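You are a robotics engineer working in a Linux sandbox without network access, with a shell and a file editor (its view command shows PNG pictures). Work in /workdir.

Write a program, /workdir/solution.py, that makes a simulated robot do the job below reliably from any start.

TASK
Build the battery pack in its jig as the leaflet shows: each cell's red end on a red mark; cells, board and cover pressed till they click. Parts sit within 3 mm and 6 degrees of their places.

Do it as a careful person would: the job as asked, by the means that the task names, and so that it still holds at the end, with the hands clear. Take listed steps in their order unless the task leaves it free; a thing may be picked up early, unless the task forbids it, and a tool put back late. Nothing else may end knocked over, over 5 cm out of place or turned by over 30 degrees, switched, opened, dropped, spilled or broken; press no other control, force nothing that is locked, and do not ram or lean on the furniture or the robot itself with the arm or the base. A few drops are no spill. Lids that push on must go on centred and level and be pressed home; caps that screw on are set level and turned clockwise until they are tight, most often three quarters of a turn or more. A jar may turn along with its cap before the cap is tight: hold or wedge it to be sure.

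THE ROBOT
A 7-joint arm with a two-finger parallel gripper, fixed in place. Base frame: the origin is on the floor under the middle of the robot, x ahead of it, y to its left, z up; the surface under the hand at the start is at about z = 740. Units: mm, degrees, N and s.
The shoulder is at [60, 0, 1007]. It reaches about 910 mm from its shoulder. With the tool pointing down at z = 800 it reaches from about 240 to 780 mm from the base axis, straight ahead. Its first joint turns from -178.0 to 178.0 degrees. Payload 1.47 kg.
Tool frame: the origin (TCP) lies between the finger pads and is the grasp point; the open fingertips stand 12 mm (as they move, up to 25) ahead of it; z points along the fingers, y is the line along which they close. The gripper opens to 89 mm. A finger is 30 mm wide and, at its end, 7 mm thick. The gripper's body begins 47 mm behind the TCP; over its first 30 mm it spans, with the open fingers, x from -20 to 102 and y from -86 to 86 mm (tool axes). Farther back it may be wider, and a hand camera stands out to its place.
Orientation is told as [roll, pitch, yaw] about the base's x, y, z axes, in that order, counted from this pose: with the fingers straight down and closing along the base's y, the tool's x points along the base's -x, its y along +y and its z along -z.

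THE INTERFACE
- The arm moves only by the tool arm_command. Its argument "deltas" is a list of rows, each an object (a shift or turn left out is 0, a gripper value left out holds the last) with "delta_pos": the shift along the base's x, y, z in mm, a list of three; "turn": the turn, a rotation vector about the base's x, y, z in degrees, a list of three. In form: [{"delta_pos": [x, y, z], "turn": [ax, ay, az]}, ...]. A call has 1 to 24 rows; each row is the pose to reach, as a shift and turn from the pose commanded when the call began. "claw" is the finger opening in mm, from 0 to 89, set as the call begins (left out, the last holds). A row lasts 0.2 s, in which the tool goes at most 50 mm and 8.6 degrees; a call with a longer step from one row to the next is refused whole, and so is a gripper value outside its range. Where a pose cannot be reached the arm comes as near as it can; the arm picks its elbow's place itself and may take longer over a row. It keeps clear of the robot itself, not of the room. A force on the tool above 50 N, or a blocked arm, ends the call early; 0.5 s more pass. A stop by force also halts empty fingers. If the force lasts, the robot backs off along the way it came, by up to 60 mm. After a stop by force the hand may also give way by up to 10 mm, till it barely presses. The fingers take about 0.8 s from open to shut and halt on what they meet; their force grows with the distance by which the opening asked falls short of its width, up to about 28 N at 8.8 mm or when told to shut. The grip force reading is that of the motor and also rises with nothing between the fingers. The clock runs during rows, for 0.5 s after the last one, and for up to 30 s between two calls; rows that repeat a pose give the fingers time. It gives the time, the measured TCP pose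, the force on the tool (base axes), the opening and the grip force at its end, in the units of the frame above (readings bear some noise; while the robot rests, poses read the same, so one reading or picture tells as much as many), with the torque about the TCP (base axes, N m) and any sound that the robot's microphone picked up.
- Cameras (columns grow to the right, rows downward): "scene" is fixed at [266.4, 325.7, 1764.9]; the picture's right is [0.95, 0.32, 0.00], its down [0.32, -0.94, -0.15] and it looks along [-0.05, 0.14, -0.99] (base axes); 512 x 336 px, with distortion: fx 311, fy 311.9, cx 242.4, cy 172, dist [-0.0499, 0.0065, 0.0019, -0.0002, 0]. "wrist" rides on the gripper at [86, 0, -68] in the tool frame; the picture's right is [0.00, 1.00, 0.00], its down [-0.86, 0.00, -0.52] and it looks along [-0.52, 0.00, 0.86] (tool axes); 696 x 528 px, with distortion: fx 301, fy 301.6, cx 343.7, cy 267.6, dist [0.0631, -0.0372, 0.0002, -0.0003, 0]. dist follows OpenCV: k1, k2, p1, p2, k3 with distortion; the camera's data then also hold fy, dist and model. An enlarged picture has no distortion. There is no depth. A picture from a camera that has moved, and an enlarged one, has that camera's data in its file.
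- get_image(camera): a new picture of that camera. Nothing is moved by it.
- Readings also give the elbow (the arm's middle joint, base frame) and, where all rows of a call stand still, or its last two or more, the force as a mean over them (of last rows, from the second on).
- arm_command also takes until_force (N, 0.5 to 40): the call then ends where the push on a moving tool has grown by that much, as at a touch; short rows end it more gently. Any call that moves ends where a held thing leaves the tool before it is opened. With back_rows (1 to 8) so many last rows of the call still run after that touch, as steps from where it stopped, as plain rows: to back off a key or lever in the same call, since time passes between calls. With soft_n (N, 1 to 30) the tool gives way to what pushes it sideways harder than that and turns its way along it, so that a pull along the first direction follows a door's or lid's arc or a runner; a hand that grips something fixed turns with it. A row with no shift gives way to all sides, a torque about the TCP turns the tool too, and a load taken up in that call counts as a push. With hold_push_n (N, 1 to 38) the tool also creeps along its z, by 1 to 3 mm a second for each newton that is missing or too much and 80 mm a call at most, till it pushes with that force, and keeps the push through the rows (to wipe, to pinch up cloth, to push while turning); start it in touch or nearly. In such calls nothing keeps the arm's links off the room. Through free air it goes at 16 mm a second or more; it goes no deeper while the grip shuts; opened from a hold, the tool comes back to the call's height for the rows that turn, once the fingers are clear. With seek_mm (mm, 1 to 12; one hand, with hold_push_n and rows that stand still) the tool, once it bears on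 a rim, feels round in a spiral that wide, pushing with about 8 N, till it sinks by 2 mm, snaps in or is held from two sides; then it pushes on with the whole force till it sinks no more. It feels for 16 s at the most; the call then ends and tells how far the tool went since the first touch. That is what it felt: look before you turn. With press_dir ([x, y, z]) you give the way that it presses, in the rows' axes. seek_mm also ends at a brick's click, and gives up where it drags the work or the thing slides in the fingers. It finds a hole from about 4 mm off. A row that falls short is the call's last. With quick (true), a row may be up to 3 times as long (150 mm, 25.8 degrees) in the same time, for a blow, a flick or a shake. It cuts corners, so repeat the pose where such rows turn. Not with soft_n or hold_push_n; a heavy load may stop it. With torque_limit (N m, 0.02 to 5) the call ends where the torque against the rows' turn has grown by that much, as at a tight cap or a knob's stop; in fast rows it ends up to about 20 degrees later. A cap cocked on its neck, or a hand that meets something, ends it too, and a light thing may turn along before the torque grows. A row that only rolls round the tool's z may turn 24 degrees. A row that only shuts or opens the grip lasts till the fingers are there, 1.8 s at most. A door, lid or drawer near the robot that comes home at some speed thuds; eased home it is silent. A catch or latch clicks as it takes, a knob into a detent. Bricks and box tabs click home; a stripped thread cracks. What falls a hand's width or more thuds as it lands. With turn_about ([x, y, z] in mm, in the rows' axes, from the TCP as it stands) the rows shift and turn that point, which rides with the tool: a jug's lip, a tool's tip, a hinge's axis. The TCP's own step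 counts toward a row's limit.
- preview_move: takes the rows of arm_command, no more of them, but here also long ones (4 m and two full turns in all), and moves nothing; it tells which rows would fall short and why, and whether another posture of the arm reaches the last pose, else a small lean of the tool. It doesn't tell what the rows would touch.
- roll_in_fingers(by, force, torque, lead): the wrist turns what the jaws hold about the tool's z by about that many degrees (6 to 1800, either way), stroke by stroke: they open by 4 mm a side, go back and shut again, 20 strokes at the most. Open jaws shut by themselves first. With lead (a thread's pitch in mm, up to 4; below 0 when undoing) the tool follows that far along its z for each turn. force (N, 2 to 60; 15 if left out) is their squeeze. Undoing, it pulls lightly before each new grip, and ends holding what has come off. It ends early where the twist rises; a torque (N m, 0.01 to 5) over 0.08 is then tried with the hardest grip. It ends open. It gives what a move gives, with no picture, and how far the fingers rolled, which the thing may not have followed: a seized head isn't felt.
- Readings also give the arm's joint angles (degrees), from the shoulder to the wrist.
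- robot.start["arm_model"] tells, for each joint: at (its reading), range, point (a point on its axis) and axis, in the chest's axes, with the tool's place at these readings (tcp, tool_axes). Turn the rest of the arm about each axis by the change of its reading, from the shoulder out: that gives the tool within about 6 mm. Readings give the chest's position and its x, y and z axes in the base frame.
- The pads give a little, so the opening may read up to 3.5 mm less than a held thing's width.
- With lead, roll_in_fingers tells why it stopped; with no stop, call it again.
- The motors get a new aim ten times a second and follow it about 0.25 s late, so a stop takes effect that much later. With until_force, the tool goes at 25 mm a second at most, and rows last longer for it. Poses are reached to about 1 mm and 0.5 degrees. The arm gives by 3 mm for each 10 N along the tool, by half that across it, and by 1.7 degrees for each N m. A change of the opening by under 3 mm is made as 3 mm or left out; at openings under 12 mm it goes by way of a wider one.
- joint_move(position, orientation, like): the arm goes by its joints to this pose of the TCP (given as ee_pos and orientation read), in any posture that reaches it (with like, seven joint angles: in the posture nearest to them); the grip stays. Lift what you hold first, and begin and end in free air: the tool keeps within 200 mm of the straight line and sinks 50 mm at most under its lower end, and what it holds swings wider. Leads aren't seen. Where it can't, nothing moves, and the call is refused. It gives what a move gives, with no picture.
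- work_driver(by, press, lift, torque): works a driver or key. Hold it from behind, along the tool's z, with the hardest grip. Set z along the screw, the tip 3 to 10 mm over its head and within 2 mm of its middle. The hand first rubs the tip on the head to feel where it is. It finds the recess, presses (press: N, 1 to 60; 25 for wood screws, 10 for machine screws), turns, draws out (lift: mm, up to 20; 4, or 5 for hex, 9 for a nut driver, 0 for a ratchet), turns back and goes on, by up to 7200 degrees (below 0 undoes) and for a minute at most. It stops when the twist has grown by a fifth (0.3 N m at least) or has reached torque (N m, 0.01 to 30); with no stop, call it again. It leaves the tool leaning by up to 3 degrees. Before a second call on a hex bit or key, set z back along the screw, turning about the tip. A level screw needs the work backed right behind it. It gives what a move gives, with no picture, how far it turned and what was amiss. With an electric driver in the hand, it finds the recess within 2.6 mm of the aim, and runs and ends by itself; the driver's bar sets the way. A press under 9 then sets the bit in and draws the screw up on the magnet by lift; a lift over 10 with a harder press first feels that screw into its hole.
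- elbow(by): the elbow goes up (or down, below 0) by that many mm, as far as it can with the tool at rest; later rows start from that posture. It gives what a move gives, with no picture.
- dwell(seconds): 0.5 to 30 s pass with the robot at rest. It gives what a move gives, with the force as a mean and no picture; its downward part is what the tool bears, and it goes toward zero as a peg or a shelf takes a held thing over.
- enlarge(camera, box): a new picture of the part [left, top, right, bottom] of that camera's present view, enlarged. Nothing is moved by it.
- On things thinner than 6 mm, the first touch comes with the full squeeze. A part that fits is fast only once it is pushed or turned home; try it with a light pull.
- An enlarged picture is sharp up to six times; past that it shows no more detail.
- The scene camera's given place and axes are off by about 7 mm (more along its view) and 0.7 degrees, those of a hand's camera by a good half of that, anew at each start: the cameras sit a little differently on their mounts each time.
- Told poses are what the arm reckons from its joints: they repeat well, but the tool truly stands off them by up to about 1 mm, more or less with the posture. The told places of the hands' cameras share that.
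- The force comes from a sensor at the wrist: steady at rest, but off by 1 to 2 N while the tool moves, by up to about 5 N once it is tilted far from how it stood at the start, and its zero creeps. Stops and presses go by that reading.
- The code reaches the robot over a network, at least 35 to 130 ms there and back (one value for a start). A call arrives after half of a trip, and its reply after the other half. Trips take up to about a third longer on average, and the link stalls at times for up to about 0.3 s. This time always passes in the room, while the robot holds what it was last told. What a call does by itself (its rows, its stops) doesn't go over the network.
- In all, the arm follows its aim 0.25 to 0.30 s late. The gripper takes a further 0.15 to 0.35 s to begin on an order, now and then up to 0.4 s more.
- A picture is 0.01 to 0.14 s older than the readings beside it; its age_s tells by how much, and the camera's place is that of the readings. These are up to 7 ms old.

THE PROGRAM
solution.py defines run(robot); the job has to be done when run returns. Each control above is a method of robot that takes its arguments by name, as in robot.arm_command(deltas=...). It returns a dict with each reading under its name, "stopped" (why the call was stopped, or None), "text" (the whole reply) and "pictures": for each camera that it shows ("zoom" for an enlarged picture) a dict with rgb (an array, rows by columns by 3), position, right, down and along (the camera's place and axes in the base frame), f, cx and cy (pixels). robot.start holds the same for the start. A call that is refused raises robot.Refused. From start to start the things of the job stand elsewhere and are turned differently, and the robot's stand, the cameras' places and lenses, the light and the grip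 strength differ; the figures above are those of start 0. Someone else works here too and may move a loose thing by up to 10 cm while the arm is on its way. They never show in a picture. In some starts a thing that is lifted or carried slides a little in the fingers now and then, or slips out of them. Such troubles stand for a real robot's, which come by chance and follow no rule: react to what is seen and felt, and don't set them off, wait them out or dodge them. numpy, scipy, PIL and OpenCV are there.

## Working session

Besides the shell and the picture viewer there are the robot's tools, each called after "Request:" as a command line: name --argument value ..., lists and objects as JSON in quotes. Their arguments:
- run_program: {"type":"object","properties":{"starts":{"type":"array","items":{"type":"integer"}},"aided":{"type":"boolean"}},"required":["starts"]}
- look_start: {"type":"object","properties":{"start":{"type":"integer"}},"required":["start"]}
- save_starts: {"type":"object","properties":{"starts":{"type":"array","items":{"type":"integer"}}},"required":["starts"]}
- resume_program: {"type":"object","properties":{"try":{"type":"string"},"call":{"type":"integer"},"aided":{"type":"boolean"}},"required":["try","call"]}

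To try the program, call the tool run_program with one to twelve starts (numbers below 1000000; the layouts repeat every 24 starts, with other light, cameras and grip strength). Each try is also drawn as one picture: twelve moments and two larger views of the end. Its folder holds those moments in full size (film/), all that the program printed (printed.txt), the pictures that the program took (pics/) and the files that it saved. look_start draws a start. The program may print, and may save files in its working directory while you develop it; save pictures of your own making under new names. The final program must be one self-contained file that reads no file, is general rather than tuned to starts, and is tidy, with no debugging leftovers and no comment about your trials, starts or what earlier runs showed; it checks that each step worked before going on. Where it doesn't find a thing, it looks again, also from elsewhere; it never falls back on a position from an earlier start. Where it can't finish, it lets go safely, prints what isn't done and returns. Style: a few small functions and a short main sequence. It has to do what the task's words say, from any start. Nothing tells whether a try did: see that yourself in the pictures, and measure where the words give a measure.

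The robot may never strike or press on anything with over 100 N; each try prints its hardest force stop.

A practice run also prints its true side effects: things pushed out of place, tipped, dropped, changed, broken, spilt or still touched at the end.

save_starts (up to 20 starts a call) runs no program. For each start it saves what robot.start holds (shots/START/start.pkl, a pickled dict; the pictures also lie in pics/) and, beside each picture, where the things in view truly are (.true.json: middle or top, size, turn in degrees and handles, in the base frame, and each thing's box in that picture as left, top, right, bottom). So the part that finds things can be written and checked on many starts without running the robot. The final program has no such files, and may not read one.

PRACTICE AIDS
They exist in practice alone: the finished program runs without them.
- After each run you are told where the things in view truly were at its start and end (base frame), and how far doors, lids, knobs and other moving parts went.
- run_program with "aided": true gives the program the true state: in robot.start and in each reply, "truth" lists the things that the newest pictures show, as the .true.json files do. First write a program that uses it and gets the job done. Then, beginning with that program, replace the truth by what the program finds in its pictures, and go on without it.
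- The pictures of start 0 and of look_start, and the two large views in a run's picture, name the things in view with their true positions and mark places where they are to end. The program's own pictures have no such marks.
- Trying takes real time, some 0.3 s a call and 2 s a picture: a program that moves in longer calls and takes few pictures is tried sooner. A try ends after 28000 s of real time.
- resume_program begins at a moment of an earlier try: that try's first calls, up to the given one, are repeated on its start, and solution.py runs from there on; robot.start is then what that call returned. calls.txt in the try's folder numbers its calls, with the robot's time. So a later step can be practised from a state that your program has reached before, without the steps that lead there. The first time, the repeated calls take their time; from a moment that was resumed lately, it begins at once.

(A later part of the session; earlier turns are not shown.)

```bash
cd /workdir && wc -l src/*.py && cat src/a_core.py src/b_models.py
```

```text
  195 src/a_core.py
  140 src/b_models.py
  205 src/c_view.py
   87 src/d_grasps.py
  280 src/e_bench.py
  393 src/f_job.py
 1300 total
"""Builds the battery pack in its jig: shell, four contact plates, six cells, board, cover.

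Poses are 4 x 4 matrices in the base frame; lengths are in mm and angles in degrees.
"""
from contextlib import suppress
from dataclasses import dataclass
from itertools import product

import cv2
import numpy as np
from scipy.optimize import least_squares
from scipy.spatial import ConvexHull
from scipy.spatial.transform import Rotation

BENCH_Z = 740.0
SHOULDER = np.array([60.0, 0.0, 1007.0])
UP = np.array([0.0, 0.0, 1.0])
DOWNWARD = np.diag([-1.0, 1.0, -1.0, 1.0])


class Trouble(Exception):
    """A step did not work as it should."""


# ---------------------------------------------------------------- poses

def pose(position=(0, 0, 0), yaw=0.0, lean=(0, 0, 0)):
    """A turn about z, then a lean (rotation vector), then a shift."""
    result = np.eye(4)
    result[:3, :3] = (Rotation.from_rotvec(lean, degrees=True)
                      * Rotation.from_rotvec(UP * yaw, degrees=True)).as_matrix()
    result[:3, 3] = position
    return result


def split(matrix):
    """The position, yaw and lean that pose() would take to give this matrix."""
    axis = np.cross(UP, matrix[:3, 2])
    sine = np.linalg.norm(axis)
    lean = axis * np.degrees(np.arctan2(sine, matrix[2, 2])) / max(sine, 1e-9)
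    level = pose(lean=-lean) @ matrix
    return matrix[:3, 3].copy(), np.degrees(np.arctan2(level[1, 0], level[0, 0])), lean


def shift(x=0.0, y=0.0, z=0.0):
    return pose((x, y, z))


def inverse(matrix):
    return np.linalg.inv(matrix)


def carry(matrix, points):
    return np.asarray(points, float) @ matrix[:3, :3].T + matrix[:3, 3]


def rotation_between(start, end):
    return Rotation.from_matrix(end[:3, :3] @ start[:3, :3].T).as_rotvec(degrees=True)


def apart(one, other):
    """The distance and the angle between two poses."""
    return np.linalg.norm(one[:3, 3] - other[:3, 3]), np.linalg.norm(rotation_between(one, other))


def wrap(angle):
    return (angle + 180) % 360 - 180


def azimuth(point):
    return np.degrees(np.arctan2(point[1] - SHOULDER[1], point[0] - SHOULDER[0]))


def raised(matrix, height):
    return shift(z=height - matrix[2, 3]) @ matrix


def fingertip(opening):
    """How far the fingertips stand ahead of the TCP."""
    return np.interp(opening, [0, 6, 13, 25, 30, 40, 57, 70, 89],
                     [24.8, 25.2, 25.5, 25.5, 25.2, 24.4, 22, 19, 12.2])


# ---------------------------------------------------------------- the arm

class Arm:
    """Moves the tool to absolute poses and keeps the latest readings."""

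    def __init__(self, robot):
        self.robot, self.reading, self.snaps = robot, robot.start, 0
        self.aim = self.tool

    @property
    def tool(self):
        result = shift(*self.reading["ee_pos"])
        result[:3, :3] = Rotation.from_euler("xyz", self.reading["orientation"], degrees=True).as_matrix()
        return result @ DOWNWARD

    @property
    def opening(self):
        return self.reading["gripper_width"]

    def command(self, rows, **options):
        self.reading = self.robot.arm_command(deltas=rows, **options)
        self.snaps += any(word in str(self.reading.get("heard")) for word in ("snap", "click"))
        return self.reading["stopped"]

    def twist_to(self, goal):
        """The turn about the vertical that leaves the last joint nearest its middle, and that joint's angle."""
        here = self.reading["joint angles"][6] + wrap(azimuth(goal[:3, 3]) - azimuth(self.aim[:3, 3]))
        joint = wrap(here - split(goal @ DOWNWARD)[1] + split(self.aim @ DOWNWARD)[1])
        return here - joint, joint

    def path(self, goal, step):
        (start, yaw, lean), (end, _, end_lean) = split(self.aim @ DOWNWARD), split(goal @ DOWNWARD)
        twist = self.twist_to(goal)[0]
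        if abs(wrap(twist)) < 20:
            twist = wrap(twist)
        count = max(np.linalg.norm(end - start) / step, np.hypot(twist, np.linalg.norm(end_lean - lean)) / 7.5, 1)
        return [pose(start + t * (end - start), yaw + t * twist, lean + t * (end_lean - lean)) @ DOWNWARD
                for t in np.linspace(0, 1, int(np.ceil(count)) + 1)[1:]]

    def rows(self, poses):
        return [{"delta_pos": (p[:3, 3] - self.aim[:3, 3]).tolist(), "turn": rotation_between(self.aim, p).tolist()}
                for p in poses]

    def follow(self, poses, **options):
        """Runs through the poses; tells why it was stopped, if it was."""
        for first in range(0, len(poses), 22):
            part = poses[first:first + 22]
            stopped = self.command(self.rows(part), **options)
            if stopped:
                line = part[-1][:3, 3] - self.aim[:3, 3]
                gone = (self.tool[:3, 3] - self.aim[:3, 3]) @ line / max(line @ line, 1e-6)
                on_line = shift(*(gone * line)) @ self.aim
                self.aim = on_line if max(apart(on_line, self.tool)) < 2.5 else self.tool
                return stopped
            self.aim = part[-1]
        return None

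    def move(self, goal, step=40, settle=0, **options):
        """A move through free air."""
        for _ in range(3):
            stopped = self.follow(self.path(goal, step) + [goal] * settle, **options)
            if stopped:
                raise Trouble("a move was stopped: " + stopped)
            if max(apart(self.tool, goal)) < 2:
                drift = 0.3 * (self.tool[:3, 3] - goal[:3, 3])
                self.aim = shift(*drift) @ goal @ pose(lean=0.3 * goal[:3, :3].T @ rotation_between(goal, self.tool))
                return
            self.aim = self.tool
        raise Trouble("a pose is out of reach")

    def touch(self, goal, force=4, step=3):
        """Goes toward the goal till something resists; tells whether something did."""
        return bool(self.follow(self.path(goal, step), until_force=force))

    def grip(self, opening):
        self.command([{"delta_pos": [0, 0, 0]}], claw=float(opening))

    def is_twisted(self):
        """Whether the elbow has wandered far aside or the wrist has flipped."""
        joints = self.reading["joint angles"]
        return abs(joints[2]) > 55 or abs(joints[4]) > 100

    def reaches(self, goal):
        poses = self.path(goal, 40)[1::2] + [goal]
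        return "would fall short" not in self.robot.preview_move(deltas=self.rows(poses[-24:]))

    def tool_at(self, joints):
        model = self.robot.start["arm_model"]
        result = shift(*model["tcp"])
        result[:3, :3] = np.transpose(model["tool_axes"])
        for at, point, axis, angle in reversed(list(zip(model["at"], model["point"], model["axis"], joints))):
            result = pose(point, lean=np.multiply(axis, angle - at)) @ inverse(shift(*point)) @ result
        return shift(*self.robot.start["chest position"]) @ result

    def swing(self, goal, joints):
        """Goes to the goal by the joints, in the posture nearest to these angles."""
        angles = Rotation.from_matrix((goal @ DOWNWARD)[:3, :3]).as_euler("xyz", degrees=True)
        self.reading = self.robot.joint_move(position=goal[:3, 3].tolist(), orientation=angles.tolist(),
                                             like=[float(angle) for angle in joints])
        self.aim = self.tool

    def unwind(self, goal):
        """Brings the elbow straight above the arm, at the goal or, step by step, near it."""
        heading = azimuth(goal[:3, 3])
        plain = [heading, 0, 0, 110, 0, 75, wrap(heading - split(goal @ DOWNWARD)[1] - 180)]
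        try:
            self.swing(goal, plain)
        except self.robot.Refused:
            for joints in np.linspace(self.reading["joint angles"], plain, 17)[1:]:
                self.swing(self.tool_at(joints), joints)


# ---------------------------------------------------------------- what things look like

# Ranges of log(red / green), log(blue / green), log brightness (once the mat reads MAT) and local contrast.
MAT = np.log([76.0, 100.0, 86.0])
COLOURS = {
    "red": ((0.35, 9), (-0.6, 9), (-9, 9)),
    "teal": ((-9, -0.48), (-0.3, 9), (-9, 9)),
    "green": ((-9, -0.45), (-9, -0.3), (-9, 9)),
    "olive": ((-0.4, 0.05), (-9, -0.24), (-9, 0.15)),
    "laminate": ((-9, 0.05), (-9, -0.22), (-9, 0.4), (-9, -0.05)),
    "gold": ((-0.12, 0.6), (-9, -0.38), (-9, 9)),
    "brass": ((-0.12, 9), (-9, -0.45)),
    "grey": ((-0.13, 0.3), (-0.3, 0.3), (-0.4, 9)),
    "white": ((-0.13, 0.3), (-0.3, 0.3), (0.05, 9)),
    "dark": ((-0.2, 0.4), (-0.3, 0.4), (-9, -0.1)),
    "any": ((-9, 9),),
}


def box(colour, x, y, z):
    """A convex body is a colour (None if it only stands in the way) and its corners."""
    return colour, np.array(list(product(x, y, z)), float)


def rod(colour, x, radius, y=0.0, z=0.0):
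    angles = np.radians(np.arange(5, 360, 10))
    return colour, np.array([(end, y + radius * np.cos(a), z + radius * np.sin(a)) for end in x for a in angles])


def span(middle, half):
    return middle - half, middle + half


def basin(x, y, floor, rim, height):
    """A floor with a rim of that width and height round it; x and y are half its length and width."""
    return ([box(None, (-x, x), (-y, y), (0, floor))]
            + [box(None, (-x, x), (side * y, side * (y - rim)), (0, height)) for side in SIDES]
            + [box(None, (side * x, side * (x - rim)), (-y, y), (0, height)) for side in SIDES])


def tray(x, y, fittings=()):
    return [box("grey", (-x, x), (-y, y), (0, 7))], basin(x, y, 4, 3.5, 7) + list(fittings)


def top_points(corners):
    """Points on the top of a box."""
    low, high = corners.min(axis=0), corners.max(axis=0)
    x, y = (np.linspace(low[k], high[k], int((high[k] - low[k]) / 2.5) + 2) for k in (0, 1))
    return np.array(list(product(x, y, high[2:])))


class Model:
    """The bodies that a thing is seen by and those that the hand has to avoid.

    height is that of its origin over the bench; freedom tells how far it may lie from a first estimate,
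    and turns are the ways in which it may have landed after a fall.
    """

    def __init__(self, name, look, bulk=(), height=0, cues=None, freedom=(3, 3, 0.3, 0.1, 0.1, 2), turns=()):
        self.name, self.look, self.bulk, self.height = name, look, bulk, height
        self.freedom, self.turns = freedom, turns
        self.cues = cues or {colour for colour, _ in look if colour}
        self.faces = [ConvexHull(corners).equations if np.linalg.matrix_rank(corners - corners[0], 0.01) == 3
                      else None for _, corners in look]
        self.corners = np.vstack([corners for _, corners in look])
        self.size = np.abs(self.corners).max(axis=0)
        self.tops = np.vstack([np.zeros((0, 3))] + [top_points(corners) for _, corners in bulk])

    def among(self, others):
        """This model, partly hidden by other models at the given poses in its frame."""
        screens = [(None, carry(where, corners)) for model, where in others for _, corners in model.bulk]
        return Model(self.name, self.look + screens, (), self.height, self.cues, self.freedom)


SIDES = (-1, 1)
SLOTS = (-103.5, -34.5, 34.5, 103.5)
BAYS = [(x, y) for y in (16.5, -16.5) for x in (-69, 0, 69)]
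SOCKETS = [(x, 32.5) for x in (-63, -21, 21, 63)]

BRACKETS = [box("gold", (i * x, i * 120.2), (j * y, j * 36.2), (0, 7))
            for i in SIDES for j in SIDES for x, y in ((113.2, 13), (97, 29.2))]
JIG = Model("jig", BRACKETS, BRACKETS + [box(None, (-132, 132), (-46, 46), (-12, 0))], 12)

MARKS = [box("red", span(x + 20.85, 7.2), span(y, 6.25), (2.6,)) for x, y in BAYS]
PLUSES = [box("white", span(x + 20.85, i), span(y, j), (2.6,)) for x, y in BAYS for i, j in ((4, 1.1), (1.1, 4))]
WALLS = box("dark", (-112.5, 112.5), (-28.5, 28.5), (0, 11))
PINS = [box(None, span(side * 42, 2.5), (-2.5, 2.5), (0, 24)) for side in SIDES]
MINUSES = [box("white", span(x - 20.15, 4), span(y, 1.1), (2.6,)) for x, y in BAYS]
CLIPS = [box(None, span(x, 16.5), (-6.5, 6.5), (0, 11)) for x in SLOTS]
SHELL = Model("shell", MARKS + PLUSES + MINUSES + [WALLS], basin(112.5, 28.5, 2.5, 2, 11) + CLIPS + PINS, 4,
              ["red", "dark"], (3, 3, 4, 10, 3, 2))
PRINT = Model("marks", MARKS + PLUSES, cues=["red"], freedom=(5, 5, 5, 1, 1, 2))

DISCS = [rod("brass", (x,), radius, side * 16.5, 8.7) for x, radius in ((-1.1, 4.5), (1.1, 4)) for side in SIDES]
SHEET = box(None, (-1, 1), (-25.7, 25.7), (0, 17.4))
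PLATE = Model("contact plate", DISCS + [SHEET], [SHEET], 4, freedom=(3, 3, 0.5, 0.3, 3, 2))
TOPPLED = pose((-8.7, 0, 1.2), lean=(0, 90, 0))
EITHER_WAY = [rod("brass", (i * 1.1,), 4.25, j * 16.5, 8.7) for i in SIDES for j in SIDES] + [("any", SHEET[1])]
FALLEN = Model("fallen plate", [(colour, carry(TOPPLED, corners)) for colour, corners in EITHER_WAY],
               (), 0, ["brass"], (4, 4, 6, 15, 15, 5), [pose(lean=(0, lean, 0)) for lean in (0, 45, -45, 85, -85)])

CAN = [rod("teal", (-32.1, 21.9), 9.1), rod("red", (21.9, 31.9), 9.1)]
CELL = Model("cell", CAN, [box(None, span(0, 32.5), span(0, 9), span(0, 9))], 11, freedom=(3, 3, 4, 0.01, 6, 3))

STRIPS = [box("green", x, (-6.5, 6.5), (0, 1.6)) for x in ((-65, -1), (29, 65))]
CONNECTOR = box("grey", (-1, 29), (-6.3, 6.3), (1.6, 13))
CHIPS = [box("dark", span(x, 3.5), (-3, 3), (1.6, 2.6)) for x in (-56.2, -28.2, -16.2, 55)]
CONTACTS = [box("dark", span(14 + 3.5 * k, 0.5), (-4, 4), (13,)) for k in range(-3, 4)]
BOARD = Model("board", STRIPS + [CONNECTOR] + CHIPS + CONTACTS, STRIPS + [CONNECTOR], 2, ["green"],
              (4, 4, 6, 8, 8, 3))
ON_EDGE = pose((0, -0.8, 0), lean=(-90, 0, 0))
FACES = [box("any", (-65, 65), (-6.5, 6.5), (0, 1.6)), box("laminate", (-64, 64), (-6, 6), (0.2, 1.4)),
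         box("olive", (-64.9, 64.9), (-6.4, 6.4), (0,)), ("any", CONNECTOR[1])]
TUMBLED = Model("tumbled board", [(colour, carry(ON_EDGE, corners)) for colour, corners in FACES],
                (), 0, ["laminate"], (4, 4, 6, 15, 8, 3),
                [pose(yaw=yaw) @ pose(lean=(roll, 0, 0)) for yaw in (0, 180) for roll in (0, 90, -90, 180)])

LID = box("dark", (-112.5, 112.5), (-28.5, 28.5), (0, 15))
COVER = Model("cover", [LID, box("white", (-100.5, -16), (-20, 20), (15,))], [LID], 4, freedom=(3, 3, 4, 10, 3, 2))

SHELL_TRAY = Model("shell tray", *tray(125, 88))
PEGS = [box(None, span(x + i * 24, 2), span(y + j * 11, 1.5), (0, 14))
        for x in (-50, 50) for y in (-52, 0, 52) for i in SIDES for j in SIDES]
CELL_TRAY = Model("cell tray", *tray(108, 88, PEGS))
HOLDERS = ([box(None, span(x, 4), span(y, 29), (0, 10)) for x, y in SOCKETS]
           + [box(None, span(side * 22, 6), span(-41, 6), (0, 12)) for side in SIDES])
PLATE_TRAY = Model("plate tray", *tray(85, 73, HOLDERS))
LEAFLET = Model("leaflet", [box("grey", (-210, 210), (0, 40), (0,))])
PAGE = Model("page", [("grey", np.array([(x, z / 2, z) for x in (-210, 210) for z in (0, 120)], float))],
             freedom=(40, 5, 0.1, 0.5, 0.1, 3))


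def fingers(opening, margin=0.8):
    """The fingers in the tool's frame, as boxes."""
    inner, tip = opening / 2 - margin, fingertip(opening) + margin
    pieces = ((15, 7, 0, 12), (15, 10, 12, 22), (16, 22, 22, 45), (18, 42, 45, 75))
    return [box(None, span(0, x + margin), (side * inner, side * (inner + thick + 2 * margin)), (tip - far, tip - near))
            for side in SIDES for x, thick, near, far in pieces]
```

```bash
cd /workdir && cat src/c_view.py src/d_grasps.py
```

```text
# ---------------------------------------------------------------- seeing

class View:
    """A picture with its camera; mount is the correction to the camera's told pose."""

    def __init__(self, picture, mount=np.eye(4), mat=MAT, cover=()):
        self.rgb = cv2.GaussianBlur(np.float32(picture["rgb"]), (0, 0), 0.9)
        self.focal, self.centre = picture["f"], np.array([picture["cx"], picture["cy"]])
        self.distortion = picture.get("dist", [0, 0])[:2]
        self.told = shift(*picture["position"])
        self.told[:3, :3] = np.transpose([picture["right"], picture["down"], picture["along"]])
        self.camera, self.mat, self.maps = self.told @ mount, mat, {}
        self.hidden = np.zeros(self.rgb.shape[:2], np.uint8)
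        for corners in cover:
            cv2.fillConvexPoly(self.hidden, cv2.convexHull(np.int32(self.project(corners))), 1)

    def project(self, points):
        local = (np.asarray(points, float) - self.camera[:3, 3]) @ self.camera[:3, :3]
        flat = local[..., :2] / np.maximum(local[..., 2:], 1)
        radius = np.minimum((flat ** 2).sum(-1, keepdims=True), 2)
        return flat * (1 + self.distortion[0] * radius + self.distortion[1] * radius ** 2) * self.focal + self.centre

    def colour(self, name):
        """How well each pixel has this colour, from 0 to 1; NaN where the hand is in the way."""
        if name not in self.maps:
            red, green, blue = np.moveaxis(np.log(self.rgb + 4) - self.mat + MAT, -1, 0)
            light = (red + green + blue) / 3 - MAT.mean()
            values = red - green, blue - green, light, light - cv2.blur(light, (31, 31))
            inside = np.min([np.minimum(v - low, high - v) for v, (low, high) in zip(values, COLOURS[name])], axis=0)
            self.maps[name] = np.float32(np.where(self.hidden, np.nan, np.clip(inside / 0.12 + 0.5, 0, 1)))
        return self.maps[name]

    def mat_pixels(self):
        red, green, blue = np.moveaxis(np.log(cv2.blur(self.rgb, (3, 3)) + 8), -1, 0)
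        greenness = green - (red + blue) / 2
        return (greenness > np.percentile(greenness, 25) + 0.11) & (green - red > 0.03) & (green > 3.6)


def sample(image, pixels):
    """The image's values at these pixels; NaN outside it."""
    pixels = np.float32(np.clip(pixels, -9, 9999))
    return cv2.remap(np.float32(image), pixels[..., 0], pixels[..., 1], cv2.INTER_LINEAR, borderValue=(np.nan,) * 3)


def ground(frame, size, step, height=0.0):
    """A grid of points round the frame's origin."""
    x, y = np.meshgrid(*(np.arange(-(half // step), half // step + 1) * step for half in size))
    return carry(frame, np.dstack([x, y, np.full(x.shape, float(height))]))


def find_mat(view):
    """The bench's frame (origin at the mat's front right corner, y to the back) and the mat's width."""
    points = ground(shift(z=BENCH_Z), (1000, 1000), 3)
    mask = cv2.morphologyEx(np.uint8(sample(view.mat_pixels(), view.project(points)) > 0.5), cv2.MORPH_OPEN,
                            np.ones((3, 3)))
    count, labels, stats, _ = cv2.connectedComponentsWithStats(cv2.dilate(mask, np.ones((19, 19))))
    if count < 2 or stats[1:, 4].max() < 5000:
        raise Trouble("the mat is not in sight")
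    mat = points[(labels == 1 + stats[1:, 4].argmax()) & (mask > 0)]
    middle, _, angle = cv2.minAreaRect(np.float32(mat[:, :2]))
    outward = np.degrees(np.arctan2(middle[1], middle[0]))
    yaw = min(angle + 90 * np.arange(4), key=lambda a: abs(wrap(a + 80 - outward)))
    (left, front), (right, _) = np.percentile(carry(pose(yaw=-yaw), mat)[:, :2], [0.3, 99.7], axis=0)
    return pose(yaw=yaw) @ shift(right, front, BENCH_Z), right - left


def stencil(bodies, yaw, step, radius):
    """Weights that add up what lies in the bodies' footprints and take off what lies just around them."""
    inside = np.zeros((2 * radius + 1,) * 2, np.uint8)
    for corners in bodies:
        outline = cv2.convexHull(np.int32((carry(pose(yaw=yaw), corners)[:, :2] / step + radius) * 16))
        cv2.fillConvexPoly(inside, outline, 1, shift=4)
    ring = cv2.dilate(inside, np.ones((5, 5))) - inside
    inside -= cv2.erode(inside, np.ones((9, 9)), borderValue=0)
    return np.float32(inside / inside.sum() - ring / ring.sum())


def search(views, model, frame, size, yaws=None, step=2.0):
    """Level poses of the model within size of the frame's origin with their scores (up to 1), best first."""
    radius = int(np.linalg.norm(model.corners[:, :2], axis=1).max() / step) + 4
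    padded = [half + radius * step for half in size]
    layers = []
    for colour in model.cues:
        bodies = [corners for name, corners in model.look if name == colour]
        points = ground(frame, padded, step, (bodies[0][:, 2].mean() + bodies[0][:, 2].max()) / 2)
        seen = np.ma.masked_invalid([sample(view.colour(colour), view.project(points)) for view in views])
        layers.append((bodies, np.float32(seen.mean(axis=0).filled(0.4))))
    low, high = yaws or (-180, 180)
    angles = np.linspace(low, high, int((high - low) * radius / 100) + 2)
    best = best_yaw = -9
    for yaw in angles:
        score = np.prod([cv2.matchTemplate(image, stencil(bodies, yaw, step, radius), cv2.TM_CCORR).clip(0)
                         for bodies, image in layers], axis=0) ** (1 / len(layers))
        best, best_yaw = np.maximum(best, score), np.where(score > best, yaw, best_yaw)
    rows, columns = np.nonzero((best == cv2.dilate(np.float32(best), np.ones((9, 9)))) & (best > 0.15))
    centre = (np.array(best.shape) - 1) / 2
    found = [(best[i, j], frame @ pose(((j - centre[1]) * step, (i - centre[0]) * step, 0), best_yaw[i, j]))
             for i, j in zip(rows, columns)]
    return sorted(found, key=lambda item: -item[0])[:30]


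def blocked(points, eye, faces):
    """Which points the convex body with these faces hides from the eye."""
    gap, rate = points @ faces[:, :3].T + faces[:, 3] + 0.05, (eye - points) @ faces[:, :3].T
    with np.errstate(divide="ignore", invalid="ignore"):
        at = -gap / rate
    return np.where(rate < 0, at, 0).max(axis=1).clip(0) < np.where(rate >= 0, at, 1).min(axis=1)


def outline(view, model, where):
    """Points of the model on the outlines of its bodies, their outward normals in the picture, and their colours."""
    points, normals, colours = [], [], []
    for colour, corners in model.look:
        if colour:
            pixels = view.project(carry(where, corners))
            order = cv2.convexHull(np.float32(pixels), returnPoints=False)[:, 0]
            for i, j in zip(order, np.roll(order, -1)):
                length = np.linalg.norm(corners[j] - corners[i])
                count = int(np.clip(length / 1.5, 1, 20 + length / 8))
                along = pixels[j] - pixels[i]
                points += [corners[i] + (corners[j] - corners[i]) * (k + 0.5) / count for k in range(count)]
                normals += [np.array([along[1], -along[0]]) / max(np.linalg.norm(along), 1e-9)] * count
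                colours += [colour] * count
    points, eye = np.array(points), carry(inverse(where), view.camera[:3, 3])
    seen = np.ones(len(points), bool)
    for (_, corners), faces in zip(model.look, model.faces):
        if faces is not None and corners is not WALLS[1]:
            seen &= ~blocked(points, eye, faces)
    return points[seen], np.array(normals)[seen], np.array(colours)[seen]


def edges(view, model, where, reach):
    """For each outline point in sight: the point, its normal, the edge found within reach (NaN if none), mm a pixel."""
    points, normals, colours = outline(view, model, where)
    if not len(points):
        return points, normals, normals, np.zeros(0)
    placed = carry(where, points)
    scale = (placed - view.camera[:3, 3]) @ view.camera[:3, 2] / view.focal
    pixels, half = view.project(placed), int(max(reach / np.median(np.abs(scale)), 2)) + 3
    track = pixels[:, None] + np.arange(-half, half + 1)[:, None] * normals[:, None]
    own = np.zeros(track.shape[:2])
    for colour in set(colours):
        own[colours == colour] = sample(view.colour(colour), track[colours == colour])
    rgb = sample(view.rgb, track)
    slope = np.nan_to_num(np.linalg.norm(rgb[:, 2:] - rgb[:, :-2], axis=2))
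    change = np.nan_to_num(np.maximum(own[:, :-6], own[:, 1:-5]) - np.minimum(own[:, 6:], own[:, 5:-1]))
    change[colours == "any"] = 0.31
    peak = (slope[:, 2:-2] >= slope[:, 1:-3]) & (slope[:, 2:-2] >= slope[:, 3:-1])
    score = slope[:, 2:-2] * change * (change > 0.3) * peak * (1 - 0.5 * np.linspace(-1, 1, change.shape[1]) ** 2)
    best, each = score.argmax(axis=1), np.arange(len(points))
    before, at, after = (slope[each, best + k] for k in (1, 2, 3))
    offset = best + 3 - half + 0.5 * (after - before) / np.maximum(2 * at - before - after, 1e-6)
    found = np.where(score[each, best, None] > 2, pixels + offset[:, None] * normals, np.nan)
    seen = ~np.isnan(own[:, half - 3] + own[:, half + 3])
    return points[seen], normals[seen], found[seen], scale[seen]


def nudge(values):
    """A small change of pose: a shift and a rotation vector."""
    return pose(values[:3], lean=values[3:6])


def fit(views, model, guess, freedom, reaches=(4, 2, 1, 0.7)):
    """The pose that lays the model's outlines on the edges seen, and the share of its outlines that were found.

    freedom tells how far the thing may be from the guess along and about its own axes.
    """
    values, freedom, misses = np.zeros(6), np.array(freedom, float), np.zeros(0)
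    for reach in reaches:
        matches = [(view, *edges(view, model, guess @ nudge(values), reach)) for view in views]

        def offsets(trial):
            where = guess @ nudge(trial)
            return np.concatenate([((view.project(carry(where, points)) - found) * normals).sum(1)
                                   / np.maximum(1, 0.2 / scale) for view, points, normals, found, scale in matches])

        if np.isfinite(offsets(values)).sum() < 12:
            return guess, 0.0
        for _ in range(6):
            misses = offsets(values)
            good = np.isfinite(misses)
            slopes = np.transpose([(offsets(values + 0.01 * unit) - misses)[good] / 0.01 for unit in np.eye(6)])
            weights = 0.15 / (1 + (misses[good] / (1.2 * reach)) ** 2) ** 2
            values = values - np.linalg.solve(slopes.T * weights @ slopes + np.diag(freedom ** -2),
                                              slopes.T * weights @ misses[good] + values / freedom ** 2)
    return guess @ nudge(values), np.sum(np.abs(misses) < 2) / max(len(misses), 40)


def calibrate(sightings, guess):
    """The correction to the camera's mount that makes the views agree on the shell, its pose, and the misfit."""
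    spots = np.array([corners.mean(axis=0) for _, corners in MARKS])
    in_camera = [carry(inverse(view.camera) @ where, spots) for view, where in sightings]

    def misses(values):
        placed = carry(guess @ pose(values[6:9], values[9]), spots)
        errors = []
        for (view, _), seen in zip(sightings, in_camera):
            local = carry(inverse(view.told @ nudge(values)), placed)
            errors.append((local[:, :2] / local[:, 2:] * seen[:, 2:] - seen[:, :2]).ravel())
        return np.concatenate(errors + [values[:6] * [0.03, 0.03, 0.03, 0.2, 0.2, 0.2], [values[8] * 0.5]])

    result = least_squares(misses, np.zeros(10), loss="soft_l1", f_scale=0.3)
    return nudge(result.x), guess @ pose(result.x[6:9], result.x[9]), np.sqrt(np.mean(result.fun[:-7] ** 2))




# ---------------------------------------------------------------- ways to grip

class Grasp:
    """The tool's pose in a thing's frame, and the thing's pose in the shut hand.

    low is the height of the fingertips' lowest edge in the thing's frame. A grasp that is not direct
    only serves to move the thing to where a better one can be had.
    """

    def __init__(self, spot, width, opening, yaw, low, offset, pitch, roll, cost, direct):
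        level = pose(spot, yaw)
        tips = shift(offset - pitch / 4, 0, low + 15 * abs(np.sin(np.radians(pitch))))
        tool = tips @ pose(lean=(0, pitch, 0)) @ shift(z=fingertip(width)) @ DOWNWARD
        self.tool, self.hold = level @ pose(lean=(roll, 0, 0)) @ tool, inverse(level @ tool)
        self.width, self.opening, self.low, self.direct = width, opening, low, direct
        self.cost = cost + 0.15 * (abs(offset) + abs(pitch) + abs(wrap(4 * roll)) / 4) + 6 * (not direct)

    def clearance(self, points):
        """How near the fingers come to these points of the tool's frame as they go in and shut."""
        x, y, behind = np.abs(points[:, 0]), np.abs(points[:, 1]), fingertip(self.width) - points[:, 2]
        outside = self.opening / 2 + np.interp(behind, [0, 4, 8, 22, 45, 75], [7, 8, 12, 15, 22, 42])
        return np.max([x - 15, y - outside, self.width / 2 - y, -1.5 * behind], axis=0).min(initial=99)


def grasps(spot, width, openings, yaws, lows, offsets=(0,), pitches=(0,), rolls=(0,), direct=True, extra=0):
    """All combinations; the first opening and the first height cost least."""
    return [Grasp(spot, width, opening, yaw, low, offset, pitch, roll,
                  extra + 1.5 * (opening != openings[0]) + 0.5 * abs(low - lows[0]), direct)
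            for opening, yaw, low, offset, pitch, roll in product(openings, yaws, lows, offsets, pitches, rolls)]


ACROSS, LENGTHWISE = (0, 180), (90, -90)
PLUG, WAIST = (14, 0, 0), (14, 5.7, 0)
PITCHES = (0, 8, -8, 16, -16, 23, -23, 30, -30)
GRASPS = {
    SHELL: (grasps(0, 57, (72, 65), ACROSS, (3.5, 6, 7.5), (0, 20, -20, 45, -45))
            + grasps((0, 27.5, 0), 2.6, (13,), ACROSS, (4.5,), direct=False)
            + grasps((0, -27.5, 0), 2.6, (13,), ACROSS, (4.5,), direct=False)),
    PLATE: (grasps(0, 51, (62,), ACROSS, (7.5, 6), pitches=(0, -8, 8, -16, -21, -26))
            + grasps(0, 51, (62,), ACROSS, (9,), (0,), (0, -8, 8, -16, -21), (4, -4), extra=8)),
    CELL: (grasps(0, 18, (28, 23.5), ACROSS, (-4, -6), range(-8, 9, 4), PITCHES, (0, 9, -9))
           + grasps(0, 18, (28, 23.5), ACROSS, (-4, -6), (-20, -16, -12, 12, 16, 20), PITCHES, (0, 9, -9), direct=False)
           + grasps(0, 18, (28,), ACROSS, (-2,), (0, 20, -20), (0, 20, 35, 50), (0, 22, -22, 33, -33), False, 4)
           + grasps(0, 65, (78, 72), LENGTHWISE, (-4, -6, -1), (0, 6, -6), PITCHES, direct=False)),
    BOARD: (grasps(PLUG, 12.5, (28, 20), ACROSS, (3, 5.5), (0, 6, -6), PITCHES)
            + grasps(PLUG, 12.5, (20,), ACROSS, (5, 7), (0,), PITCHES, (9, -9, 17, -17), direct=False)
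            + grasps(PLUG, 30, (42, 37), LENGTHWISE, (4, 6.5), (0, 5, -5, 11, -11), PITCHES, direct=False)
            + grasps(PLUG, 30, (37,), LENGTHWISE, (6,), (0,), PITCHES, (7, -7), direct=False, extra=10)),
    TUMBLED: (grasps((14, 17.5, 0), 30, (39,), (-90,), (-4.5,), rolls=ACROSS, extra=-15)
              + grasps((14, 17.5, 0), 30, (39,), (90,), (-4.5,), rolls=ACROSS, direct=False)
              + grasps((-20, -1, 0), 2.6, (13,), ACROSS, (0,), rolls=ACROSS, direct=False, extra=6)
              + grasps(WAIST, 12.4, (28, 21), ACROSS, (-2.5, 0), (0, 6, -6), (0, 16, -16), range(0, 360, 15), False)),
    COVER: (grasps(0, 57, (72, 65), ACROSS, (4, 7, 10), (0, 20, -20, 45, -45))
            + grasps(0, 57, (72, 65), ACROSS, (12.6,), (0, 20, -20, 45, -45), direct=False)),
    FALLEN: (grasps(0, 51, (62, 57), (0,), (-1.5,), (6,))
             + grasps(0, 17, (27, 23), LENGTHWISE, (-1.5,), range(-20, 21, 5), (0, 20, -20, 45), direct=False)
             + grasps(0, 51, (62, 57), ACROSS, (-1.5,), range(-12, 13, 3), (0, 20, -20, 45), direct=False, extra=2)),
}
LAID_LOW = grasps(0, 51, (62,), (0,), (-8.8,), (18,), (66,))[0]


def hull(opening):
    """Points on the outside of the gripper's body, its camera and the wrist, in the tool's frame."""
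    angles = np.radians(np.arange(0, 360, 30))
    return np.vstack([box(None, (-20, 20), span(0, opening / 2 + 42), (-47, -100))[1],
                      box(None, (102,), span(0, 48), (-47, -100))[1],
                      box(None, (-38, 38), span(0, 55), (-85, -150))[1],
                      [(48 * np.cos(a), 48 * np.sin(a), z) for a in angles for z in (-150, -290)]])


def stretch(tool):
    """How far from the shoulder the wrist has to be."""
    elbow_side = carry(tool, (0, 0, -247)) - SHOULDER
    along = elbow_side @ tool[:3, 2]
    return np.hypot(np.sqrt(elbow_side @ elbow_side - along ** 2) - 76, along)


def tucked(tool):
    """The pose, drawn toward the shoulder by as much as it lies beyond easy reach."""
    inward = (SHOULDER - tool[:3, 3]) * (1, 1, 0)
    return shift(*inward * max(stretch(tool) - 635, 0) / np.linalg.norm(inward)) @ tool


def backed(tool, distance):
    return tool @ shift(z=-distance)
```

```bash
cd /workdir && cat src/e_bench.py
```

```text
# ---------------------------------------------------------------- the bench

CARRY_Z = 835.0
BARRED = 1000.0
CAMERA = shift(86.5, 0, -68) @ pose(yaw=90, lean=(0, -31, 0))
COUNTS = {JIG: 1, SHELL_TRAY: 1, CELL_TRAY: 1, PLATE_TRAY: 1, SHELL: 1, CELL: 6, BOARD: 1, COVER: 1}
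TRAYS = (SHELL_TRAY, CELL_TRAY, PLATE_TRAY)


def level(where, height):
    return pose((where[0, 3], where[1, 3], height), split(where)[1])


def covers(model, where, other, margin=(0, 0)):
    """Whether the other pose's origin lies within the thing's footprint."""
    return np.all(np.abs((inverse(where) @ other)[:2, 3]) < model.size[:2] + margin)


class Bench:
    """The arm at its bench, and what it knows of the things there."""

    def __init__(self, arm):
        self.arm, self.mount, self.mat = arm, np.eye(4), MAT
        self.frame = self.width = self.page = None
        self.things = []        # (model, pose) of all that is not in the jig
        self.built = []         # (model, pose in the shell's frame) of what is
        self.play = np.eye(4)   # the shell's pose in the jig
        self.mistaken = []      # (model, pose) that a closer look did not bear out
        self.load = None        # what is in the hand
        self.lost_at = None     # where the hand was when it last lost its load
        self.glimpses = {}      # the views in which a lost thing was found, by its model
        self.offsets = []       # of the camera's told place from where the tool's told pose puts it
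        self.surveys = 0

    def poses(self, model):
        return [where for kind, where in self.things if kind is model]

    def forget(self, model, where):
        self.things = [(kind, at) for kind, at in self.things if kind is not model or at is not where]

    def update(self, model, old, new):
        self.forget(model, old)
        self.things.append((model, new))
        return new

    @property
    def jig(self):
        if not self.poses(JIG):
            raise Trouble("the jig is not in sight")
        return self.poses(JIG)[0]

    @property
    def pack(self):
        return self.jig @ self.play

    def is_built(self, model, where):
        """Whether both ends of a thing seen there belong to parts that are already in the pack."""
        ends = [where @ shift(0.6 * side * model.size[0]) for side in SIDES]
        return all(any(kind is model and covers(model, self.pack @ seat, end, (5, 0)) for kind, seat in self.built)
                   for end in ends)

    def settled(self, model, where):
        """The pose of a thing if it lies flat on the mat or on a tray's floor."""
        on_tray = any(kind in TRAYS and covers(kind, at, where) for kind, at in self.things)
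        return level(where, BENCH_Z + 4 * on_tray - model.corners[:, 2].min())

    def doubts(self, model, where):
        return sum(kind is model and apart(at, where)[0] < 12 for kind, at in self.mistaken)

    def obstacles(self, target, radius=80):
        """Points on the tops of all but the target, near it."""
        others = [(kind, where) for kind, where in self.things if where is not target]
        others += [(kind, self.pack @ seat) for kind, seat in self.built]
        points = np.vstack([carry(where, kind.tops) for kind, where in others]
                           + [ground(level(target, BENCH_Z), (70, 70), 3).reshape(-1, 3)])
        return points[np.linalg.norm(points[:, :2] - target[:2, 3], axis=1) < radius]

    def room(self, tool, opening):
        """How far the hand's body is from the wall, the leaflet, and what stands left of the mat."""
        points = carry(tool, hull(opening))
        x, _, z = carry(inverse(self.frame), points).T
        gaps = [-x, z - 15, np.maximum(x + self.width + 15, z - 105)]
        if self.page is not None:
            x, y, z = carry(inverse(self.page), points).T
            gaps.append(np.max([0.89 * (z / 2 - y), np.abs(x) - 230, z - 290], axis=0))
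        return np.min(gaps)

    def strain(self, tool, opening):
        """0 for a pose that is easy to take, growing as it gets tight; over BARRED where it cannot be taken."""
        room, reach, last_joint = self.room(tool, opening), stretch(tool), abs(self.arm.twist_to(tool)[1])
        return (max(22 - room, 0) ** 2 / 25 + max(reach - 615, 0) ** 2 / 40 + max(last_joint - 160, 0) / 4
                + BARRED * (room < 3 or reach > 645))

    def easiest(self, tools, opening):
        """The tool's poses in the order of their strain, or else of how far the hand has to turn."""
        return sorted(tools, key=lambda tool: self.strain(tool, opening) + apart(tool, self.arm.aim)[1] / 180)

    def rise(self):
        if self.arm.aim[2, 3] < CARRY_Z - 5:
            self.arm.move(tucked(raised(self.arm.aim, CARRY_Z)), 15)

    def straighten(self):
        """Takes the hand high over the mat's middle and brings the arm back into its plain posture."""
        arm, high = self.arm, self.frame @ pose((-self.width / 2, 170, 340), -90) @ DOWNWARD
        self.rise()
        with suppress(Trouble):
            arm.move(shift(*(high - arm.aim)[:3, 3]) @ arm.aim)
        arm.unwind(high)

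    def travel(self, goal, **options):
        """Rises, then goes to the goal; by way of the mat's middle if the straight way is too tight."""
        arm, goal = self.arm, tucked(goal)
        self.rise()
        if not self.load and (arm.is_twisted() or not arm.reaches(goal)):
            self.straighten()
        opening = max(arm.opening, options.get("claw", 0))
        way = [self.room(tool, opening) for tool in [arm.aim] + arm.path(goal, 20)]
        if min(way) < min(20, way[0] - 1, way[-1] - 1) or not arm.reaches(goal):
            for via in (arm.aim.copy(), goal.copy()):
                via[:3, 3] = carry(self.frame, (-self.width / 2, 190, max(via[2, 3], CARRY_Z) - BENCH_Z))
                arm.move(via)
        elif options.get("claw", 0) > arm.opening and self.room(arm.aim, opening) < 20:
            arm.move(goal)
        arm.move(goal, settle=2, **options)

    def view(self, points):
        """A picture from the hand's camera, enlarged to hold these points."""
        camera = self.arm.tool @ CAMERA
        local = carry(inverse(camera), points)
        pixels, size = local[:, :2] / np.maximum(local[:, 2:], 1) * 301, np.array([348, 264])
        half = np.clip((np.ptp(pixels, axis=0) / 2 / size).max(), 1 / 6, 1) * size
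        middle = np.clip((pixels.max(axis=0) + pixels.min(axis=0)) / 2 + size, half, 2 * size - half)
        reply = self.arm.robot.enlarge(camera="wrist", box=[int(edge) for edge in np.r_[middle - half, middle + half]])
        picture = dict(reply["pictures"]["zoom"])
        self.offsets.append(picture["position"] - camera[:3, 3])
        picture["position"] = picture["position"] - np.mean(self.offsets, axis=0)
        cover = [carry(self.arm.tool, corners) for _, corners in fingers(self.arm.opening)]
        return View(picture, self.mount, self.mat, cover)

    def view_of(self, model, where, margin):
        low, high = model.corners.min(axis=0), model.corners.max(axis=0)
        return self.view(carry(where, box(None, *zip(low - [margin, margin, 0], high + [margin, margin, 0]))[1]))

    def take_bearings(self):
        """Finds the mat from the fixed camera, then more exactly from the hand's."""
        arm = self.arm
        self.frame, self.width = find_mat(View(arm.robot.get_image(camera="scene")["pictures"]["scene"]))
        self.straighten()
        arm.move(self.frame @ pose((-self.width / 2, 200, 380), -90, (10, 0, 0)) @ DOWNWARD, settle=2, claw=89)
        self.frame, self.width = find_mat(View(arm.robot.get_image(camera="wrist")["pictures"]["wrist"]))

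    def overviews(self):
        """Two pictures that cover the mat, from another place each time."""
        middle, views = self.frame @ shift(-self.width / 2), []
        side = (0, -70, 70)[self.surveys % 3]
        for y, z, lean, centre in ((200, 380, 10, 200), (300, 350, 22, 370)):
            self.travel(middle @ pose((side, y, z), -90, (lean, 0, 0)) @ DOWNWARD, claw=89)
            views.append(self.view(carry(middle, box(None, span(0, 365), span(centre, 230), (0,))[1])))
        if not self.surveys:
            self.mat = np.median(np.log(views[0].rgb + 4)[views[0].mat_pixels()], axis=0)
        for view in views:
            view.mat = self.mat
        self.surveys += 1
        return views

    def survey(self):
        """Finds all that is not yet in the jig, the jig itself, the trays and the leaflet."""
        views, half = self.overviews(), self.width / 2
        for _, where in search(views, LEAFLET, self.frame @ shift(-half, 480), (half, 150), (-30, 30), 4)[:1]:
            self.page = fit(views, PAGE, where, PAGE.freedom, (50, 25, 8, 4))[0]
        self.things = []
        for model, count in COUNTS.items():
            count -= sum(kind is model for kind, _ in self.built)
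            if count:
                self.things += [(model, where) for where in self.pick_out(views, model, count)]

    def expect_plates(self):
        """Takes the plates that are not yet in the pack to stand in their sockets; they are used in turn."""
        sockets = SOCKETS[sum(kind is PLATE for kind, _ in self.built):]
        self.things = [(kind, where) for kind, where in self.things if kind is not PLATE]
        self.things += [(PLATE, where @ shift(x, y, 4)) for where in self.poses(PLATE_TRAY) for x, y in sockets]

    def pick_out(self, views, model, count):
        """The likeliest poses of so many things of one kind."""
        frame, found = self.frame @ shift(-self.width / 2, 250, model.height), []
        yaws, step = ((-90, 90), 3) if model in (JIG, *TRAYS) else (None, 2)
        for score, where in search(views, model, frame, (self.width / 2 + 20, 280), yaws, step):
            if len(found) < count + 3 and not self.is_built(model, where):
                where, share = fit(views, model, where, model.freedom, (5, 3, 2))
                found.append((score + share - 0.4 * self.doubts(model, where), where))
        chosen = []
        for _, where in sorted(found, key=lambda item: -item[0]):
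            if all(apart(where, other)[0] > 14 for other in chosen):
                chosen.append(where)
        return chosen[:count]

    def fit_lost(self, views, model, guesses):
        """The best fit of a thing that has landed any way up near one of the guesses and is not yet accounted for."""
        known = self.poses(PLATE)[1:] + [self.pack @ seat for kind, seat in self.built if kind is PLATE]
        fits = [fit(views, model, guess @ turn, model.freedom, (5, 3, 2, 1))
                for guess, turn in product(guesses, model.turns)]
        fits = [(where, share - 0.1 * self.doubts(model, where)) for where, share in fits
                if not any(covers(PLATE, at, where, (4, -18)) for at in known)]
        return max(fits, key=lambda item: item[1], default=(None, 0))

    def look_down(self, spot, half):
        """A picture of the bench round a spot, in a list that is empty if the hand cannot go over it."""
        look = tucked(level(spot, BENCH_Z + 140) @ DOWNWARD)
        if self.strain(look, 89) < 30:
            with suppress(Trouble):
                self.travel(look, claw=89)
                return [self.view(carry(spot, box(None, span(0, half), span(0, half), (0,))[1]))]
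        return []

    def find_lost(self, model):
        """Looks over the mat piece by piece, from where the thing was lost outward, and confirms it from both sides."""
        lost_at = self.jig if self.lost_at is None else self.lost_at
        stagger, axis, length = self.surveys % 3 * 20, model.size.argmax(), model.size.max()
        spots = [self.frame @ shift(x - stagger, y - stagger, 10)
                 for x in np.arange(-70, -self.width, -130) for y in (80, 210, 340, 450)]
        spots += [self.jig @ shift(x, 0, 26 if model is TUMBLED else 11) for x in (-60, 60)]
        for spot, yaw in sorted(product(spots, ACROSS), key=lambda item: apart(item[0], lost_at)[0] + item[1] / 2):
            tile = spot @ pose(yaw=yaw)
            views = self.look_down(tile, 65 + length)
            guesses = search(views, model, tile, (47 + length,) * 2, (-90, 90), 1.5)[:5] if views else []
            where, share = self.fit_lost(views, model, [guess for _, guess in guesses])
            if share > 0.6:
                spot = pose(where[:3, 3], np.degrees(np.arctan2(where[1, axis], where[0, axis])))
                views += [view for yaw in LENGTHWISE for view in self.look_down(spot @ pose(yaw=yaw), 20 + length)]
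                nearby = [(0, 0, 0), (0, 0, -6), (0, 0, 6), (0.42 * length, 0, 0), (-0.42 * length, 0, 0)]
                where, share = self.fit_lost(views, model, [spot @ pose(near, -90 * axis) for near in nearby])
                if share > 0.6:
                    self.glimpses = {model: views}
                    return where
        return None

    def locate(self, views, model, guess, lifts=(0,)):
        """The exact pose of a thing near the guess, and the share of its outlines that were found."""
        starts = [start for lift in lifts for _, start in
                  search(views, model, level(guess, BENCH_Z + model.height + lift), (22, 22), (-15, 15), 1.5)[:1]]
        fits = [fit(views, model, start, model.freedom, (5, 3, 2, 1, 0.7)) for start in [guess] + starts]
        where, share = max(fits, key=lambda item: item[1] * (not self.is_built(model, item[0])))
        flat = self.settled(model, where)
        distance, angle = apart(flat, where)
        if model is not PLATE and distance < 2.6 and angle < (13 if model is FALLEN else 3.5):
            where = fit(views, model, flat, (3, 3, 0.1, 0.01, 0.1, 3), (2, 1, 0.7))[0]
        return where, share

    def calibrate(self):
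        """Finds how the hand's camera sits on its mount, from four views of the shell's marks."""
        if not self.poses(SHELL):
            raise Trouble("the shell is not in sight")
        shell, sightings = level(self.poses(SHELL)[0], BENCH_Z + SHELL.height), []
        for yaw, height, lean in ((-90, 930, 15), (180, 850, 0), (-90, 840, 0), (0, 850, 0)):
            self.travel(level(shell, height) @ pose((21, 0, 0), yaw, (lean, 0, 0)) @ DOWNWARD)
            view = self.view_of(PRINT, shell, 14)
            for _, guess in search([view], PRINT, shell, (16, 16), (-3, 3), 1)[:1]:
                where, share = fit([view], PRINT, guess, PRINT.freedom)
                sightings += [(view, where)] * bool(share > 0.6)
        mount, _, misfit = calibrate(sightings, shell) if len(sightings) == 4 else (None, None, np.inf)
        if misfit > 0.4:
            self.mistaken.append((SHELL, self.poses(SHELL)[0]))
            raise Trouble("the views of the shell do not agree")
        self.mount = mount

    def inspect(self):
        """Measures the jig and the shell in it anew."""
        old = self.jig
        self.travel(level(old, 865) @ pose(yaw=-90) @ DOWNWARD, claw=89)
        view = self.view_of(JIG, old, 16)
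        jig, share = self.locate([view], JIG.among(self.built), old)
        if share < 0.5:
            raise Trouble("the jig is not where it was")
        self.update(JIG, old, jig)
        if self.built:
            pack, share = fit([view], PRINT.among(self.built[1:]), self.pack, (1, 1, 0.05, 0.02, 0.02, 0.2), (1.5, 1, 0.7))
            if share > 0.4:
                self.play = inverse(jig) @ pack
```

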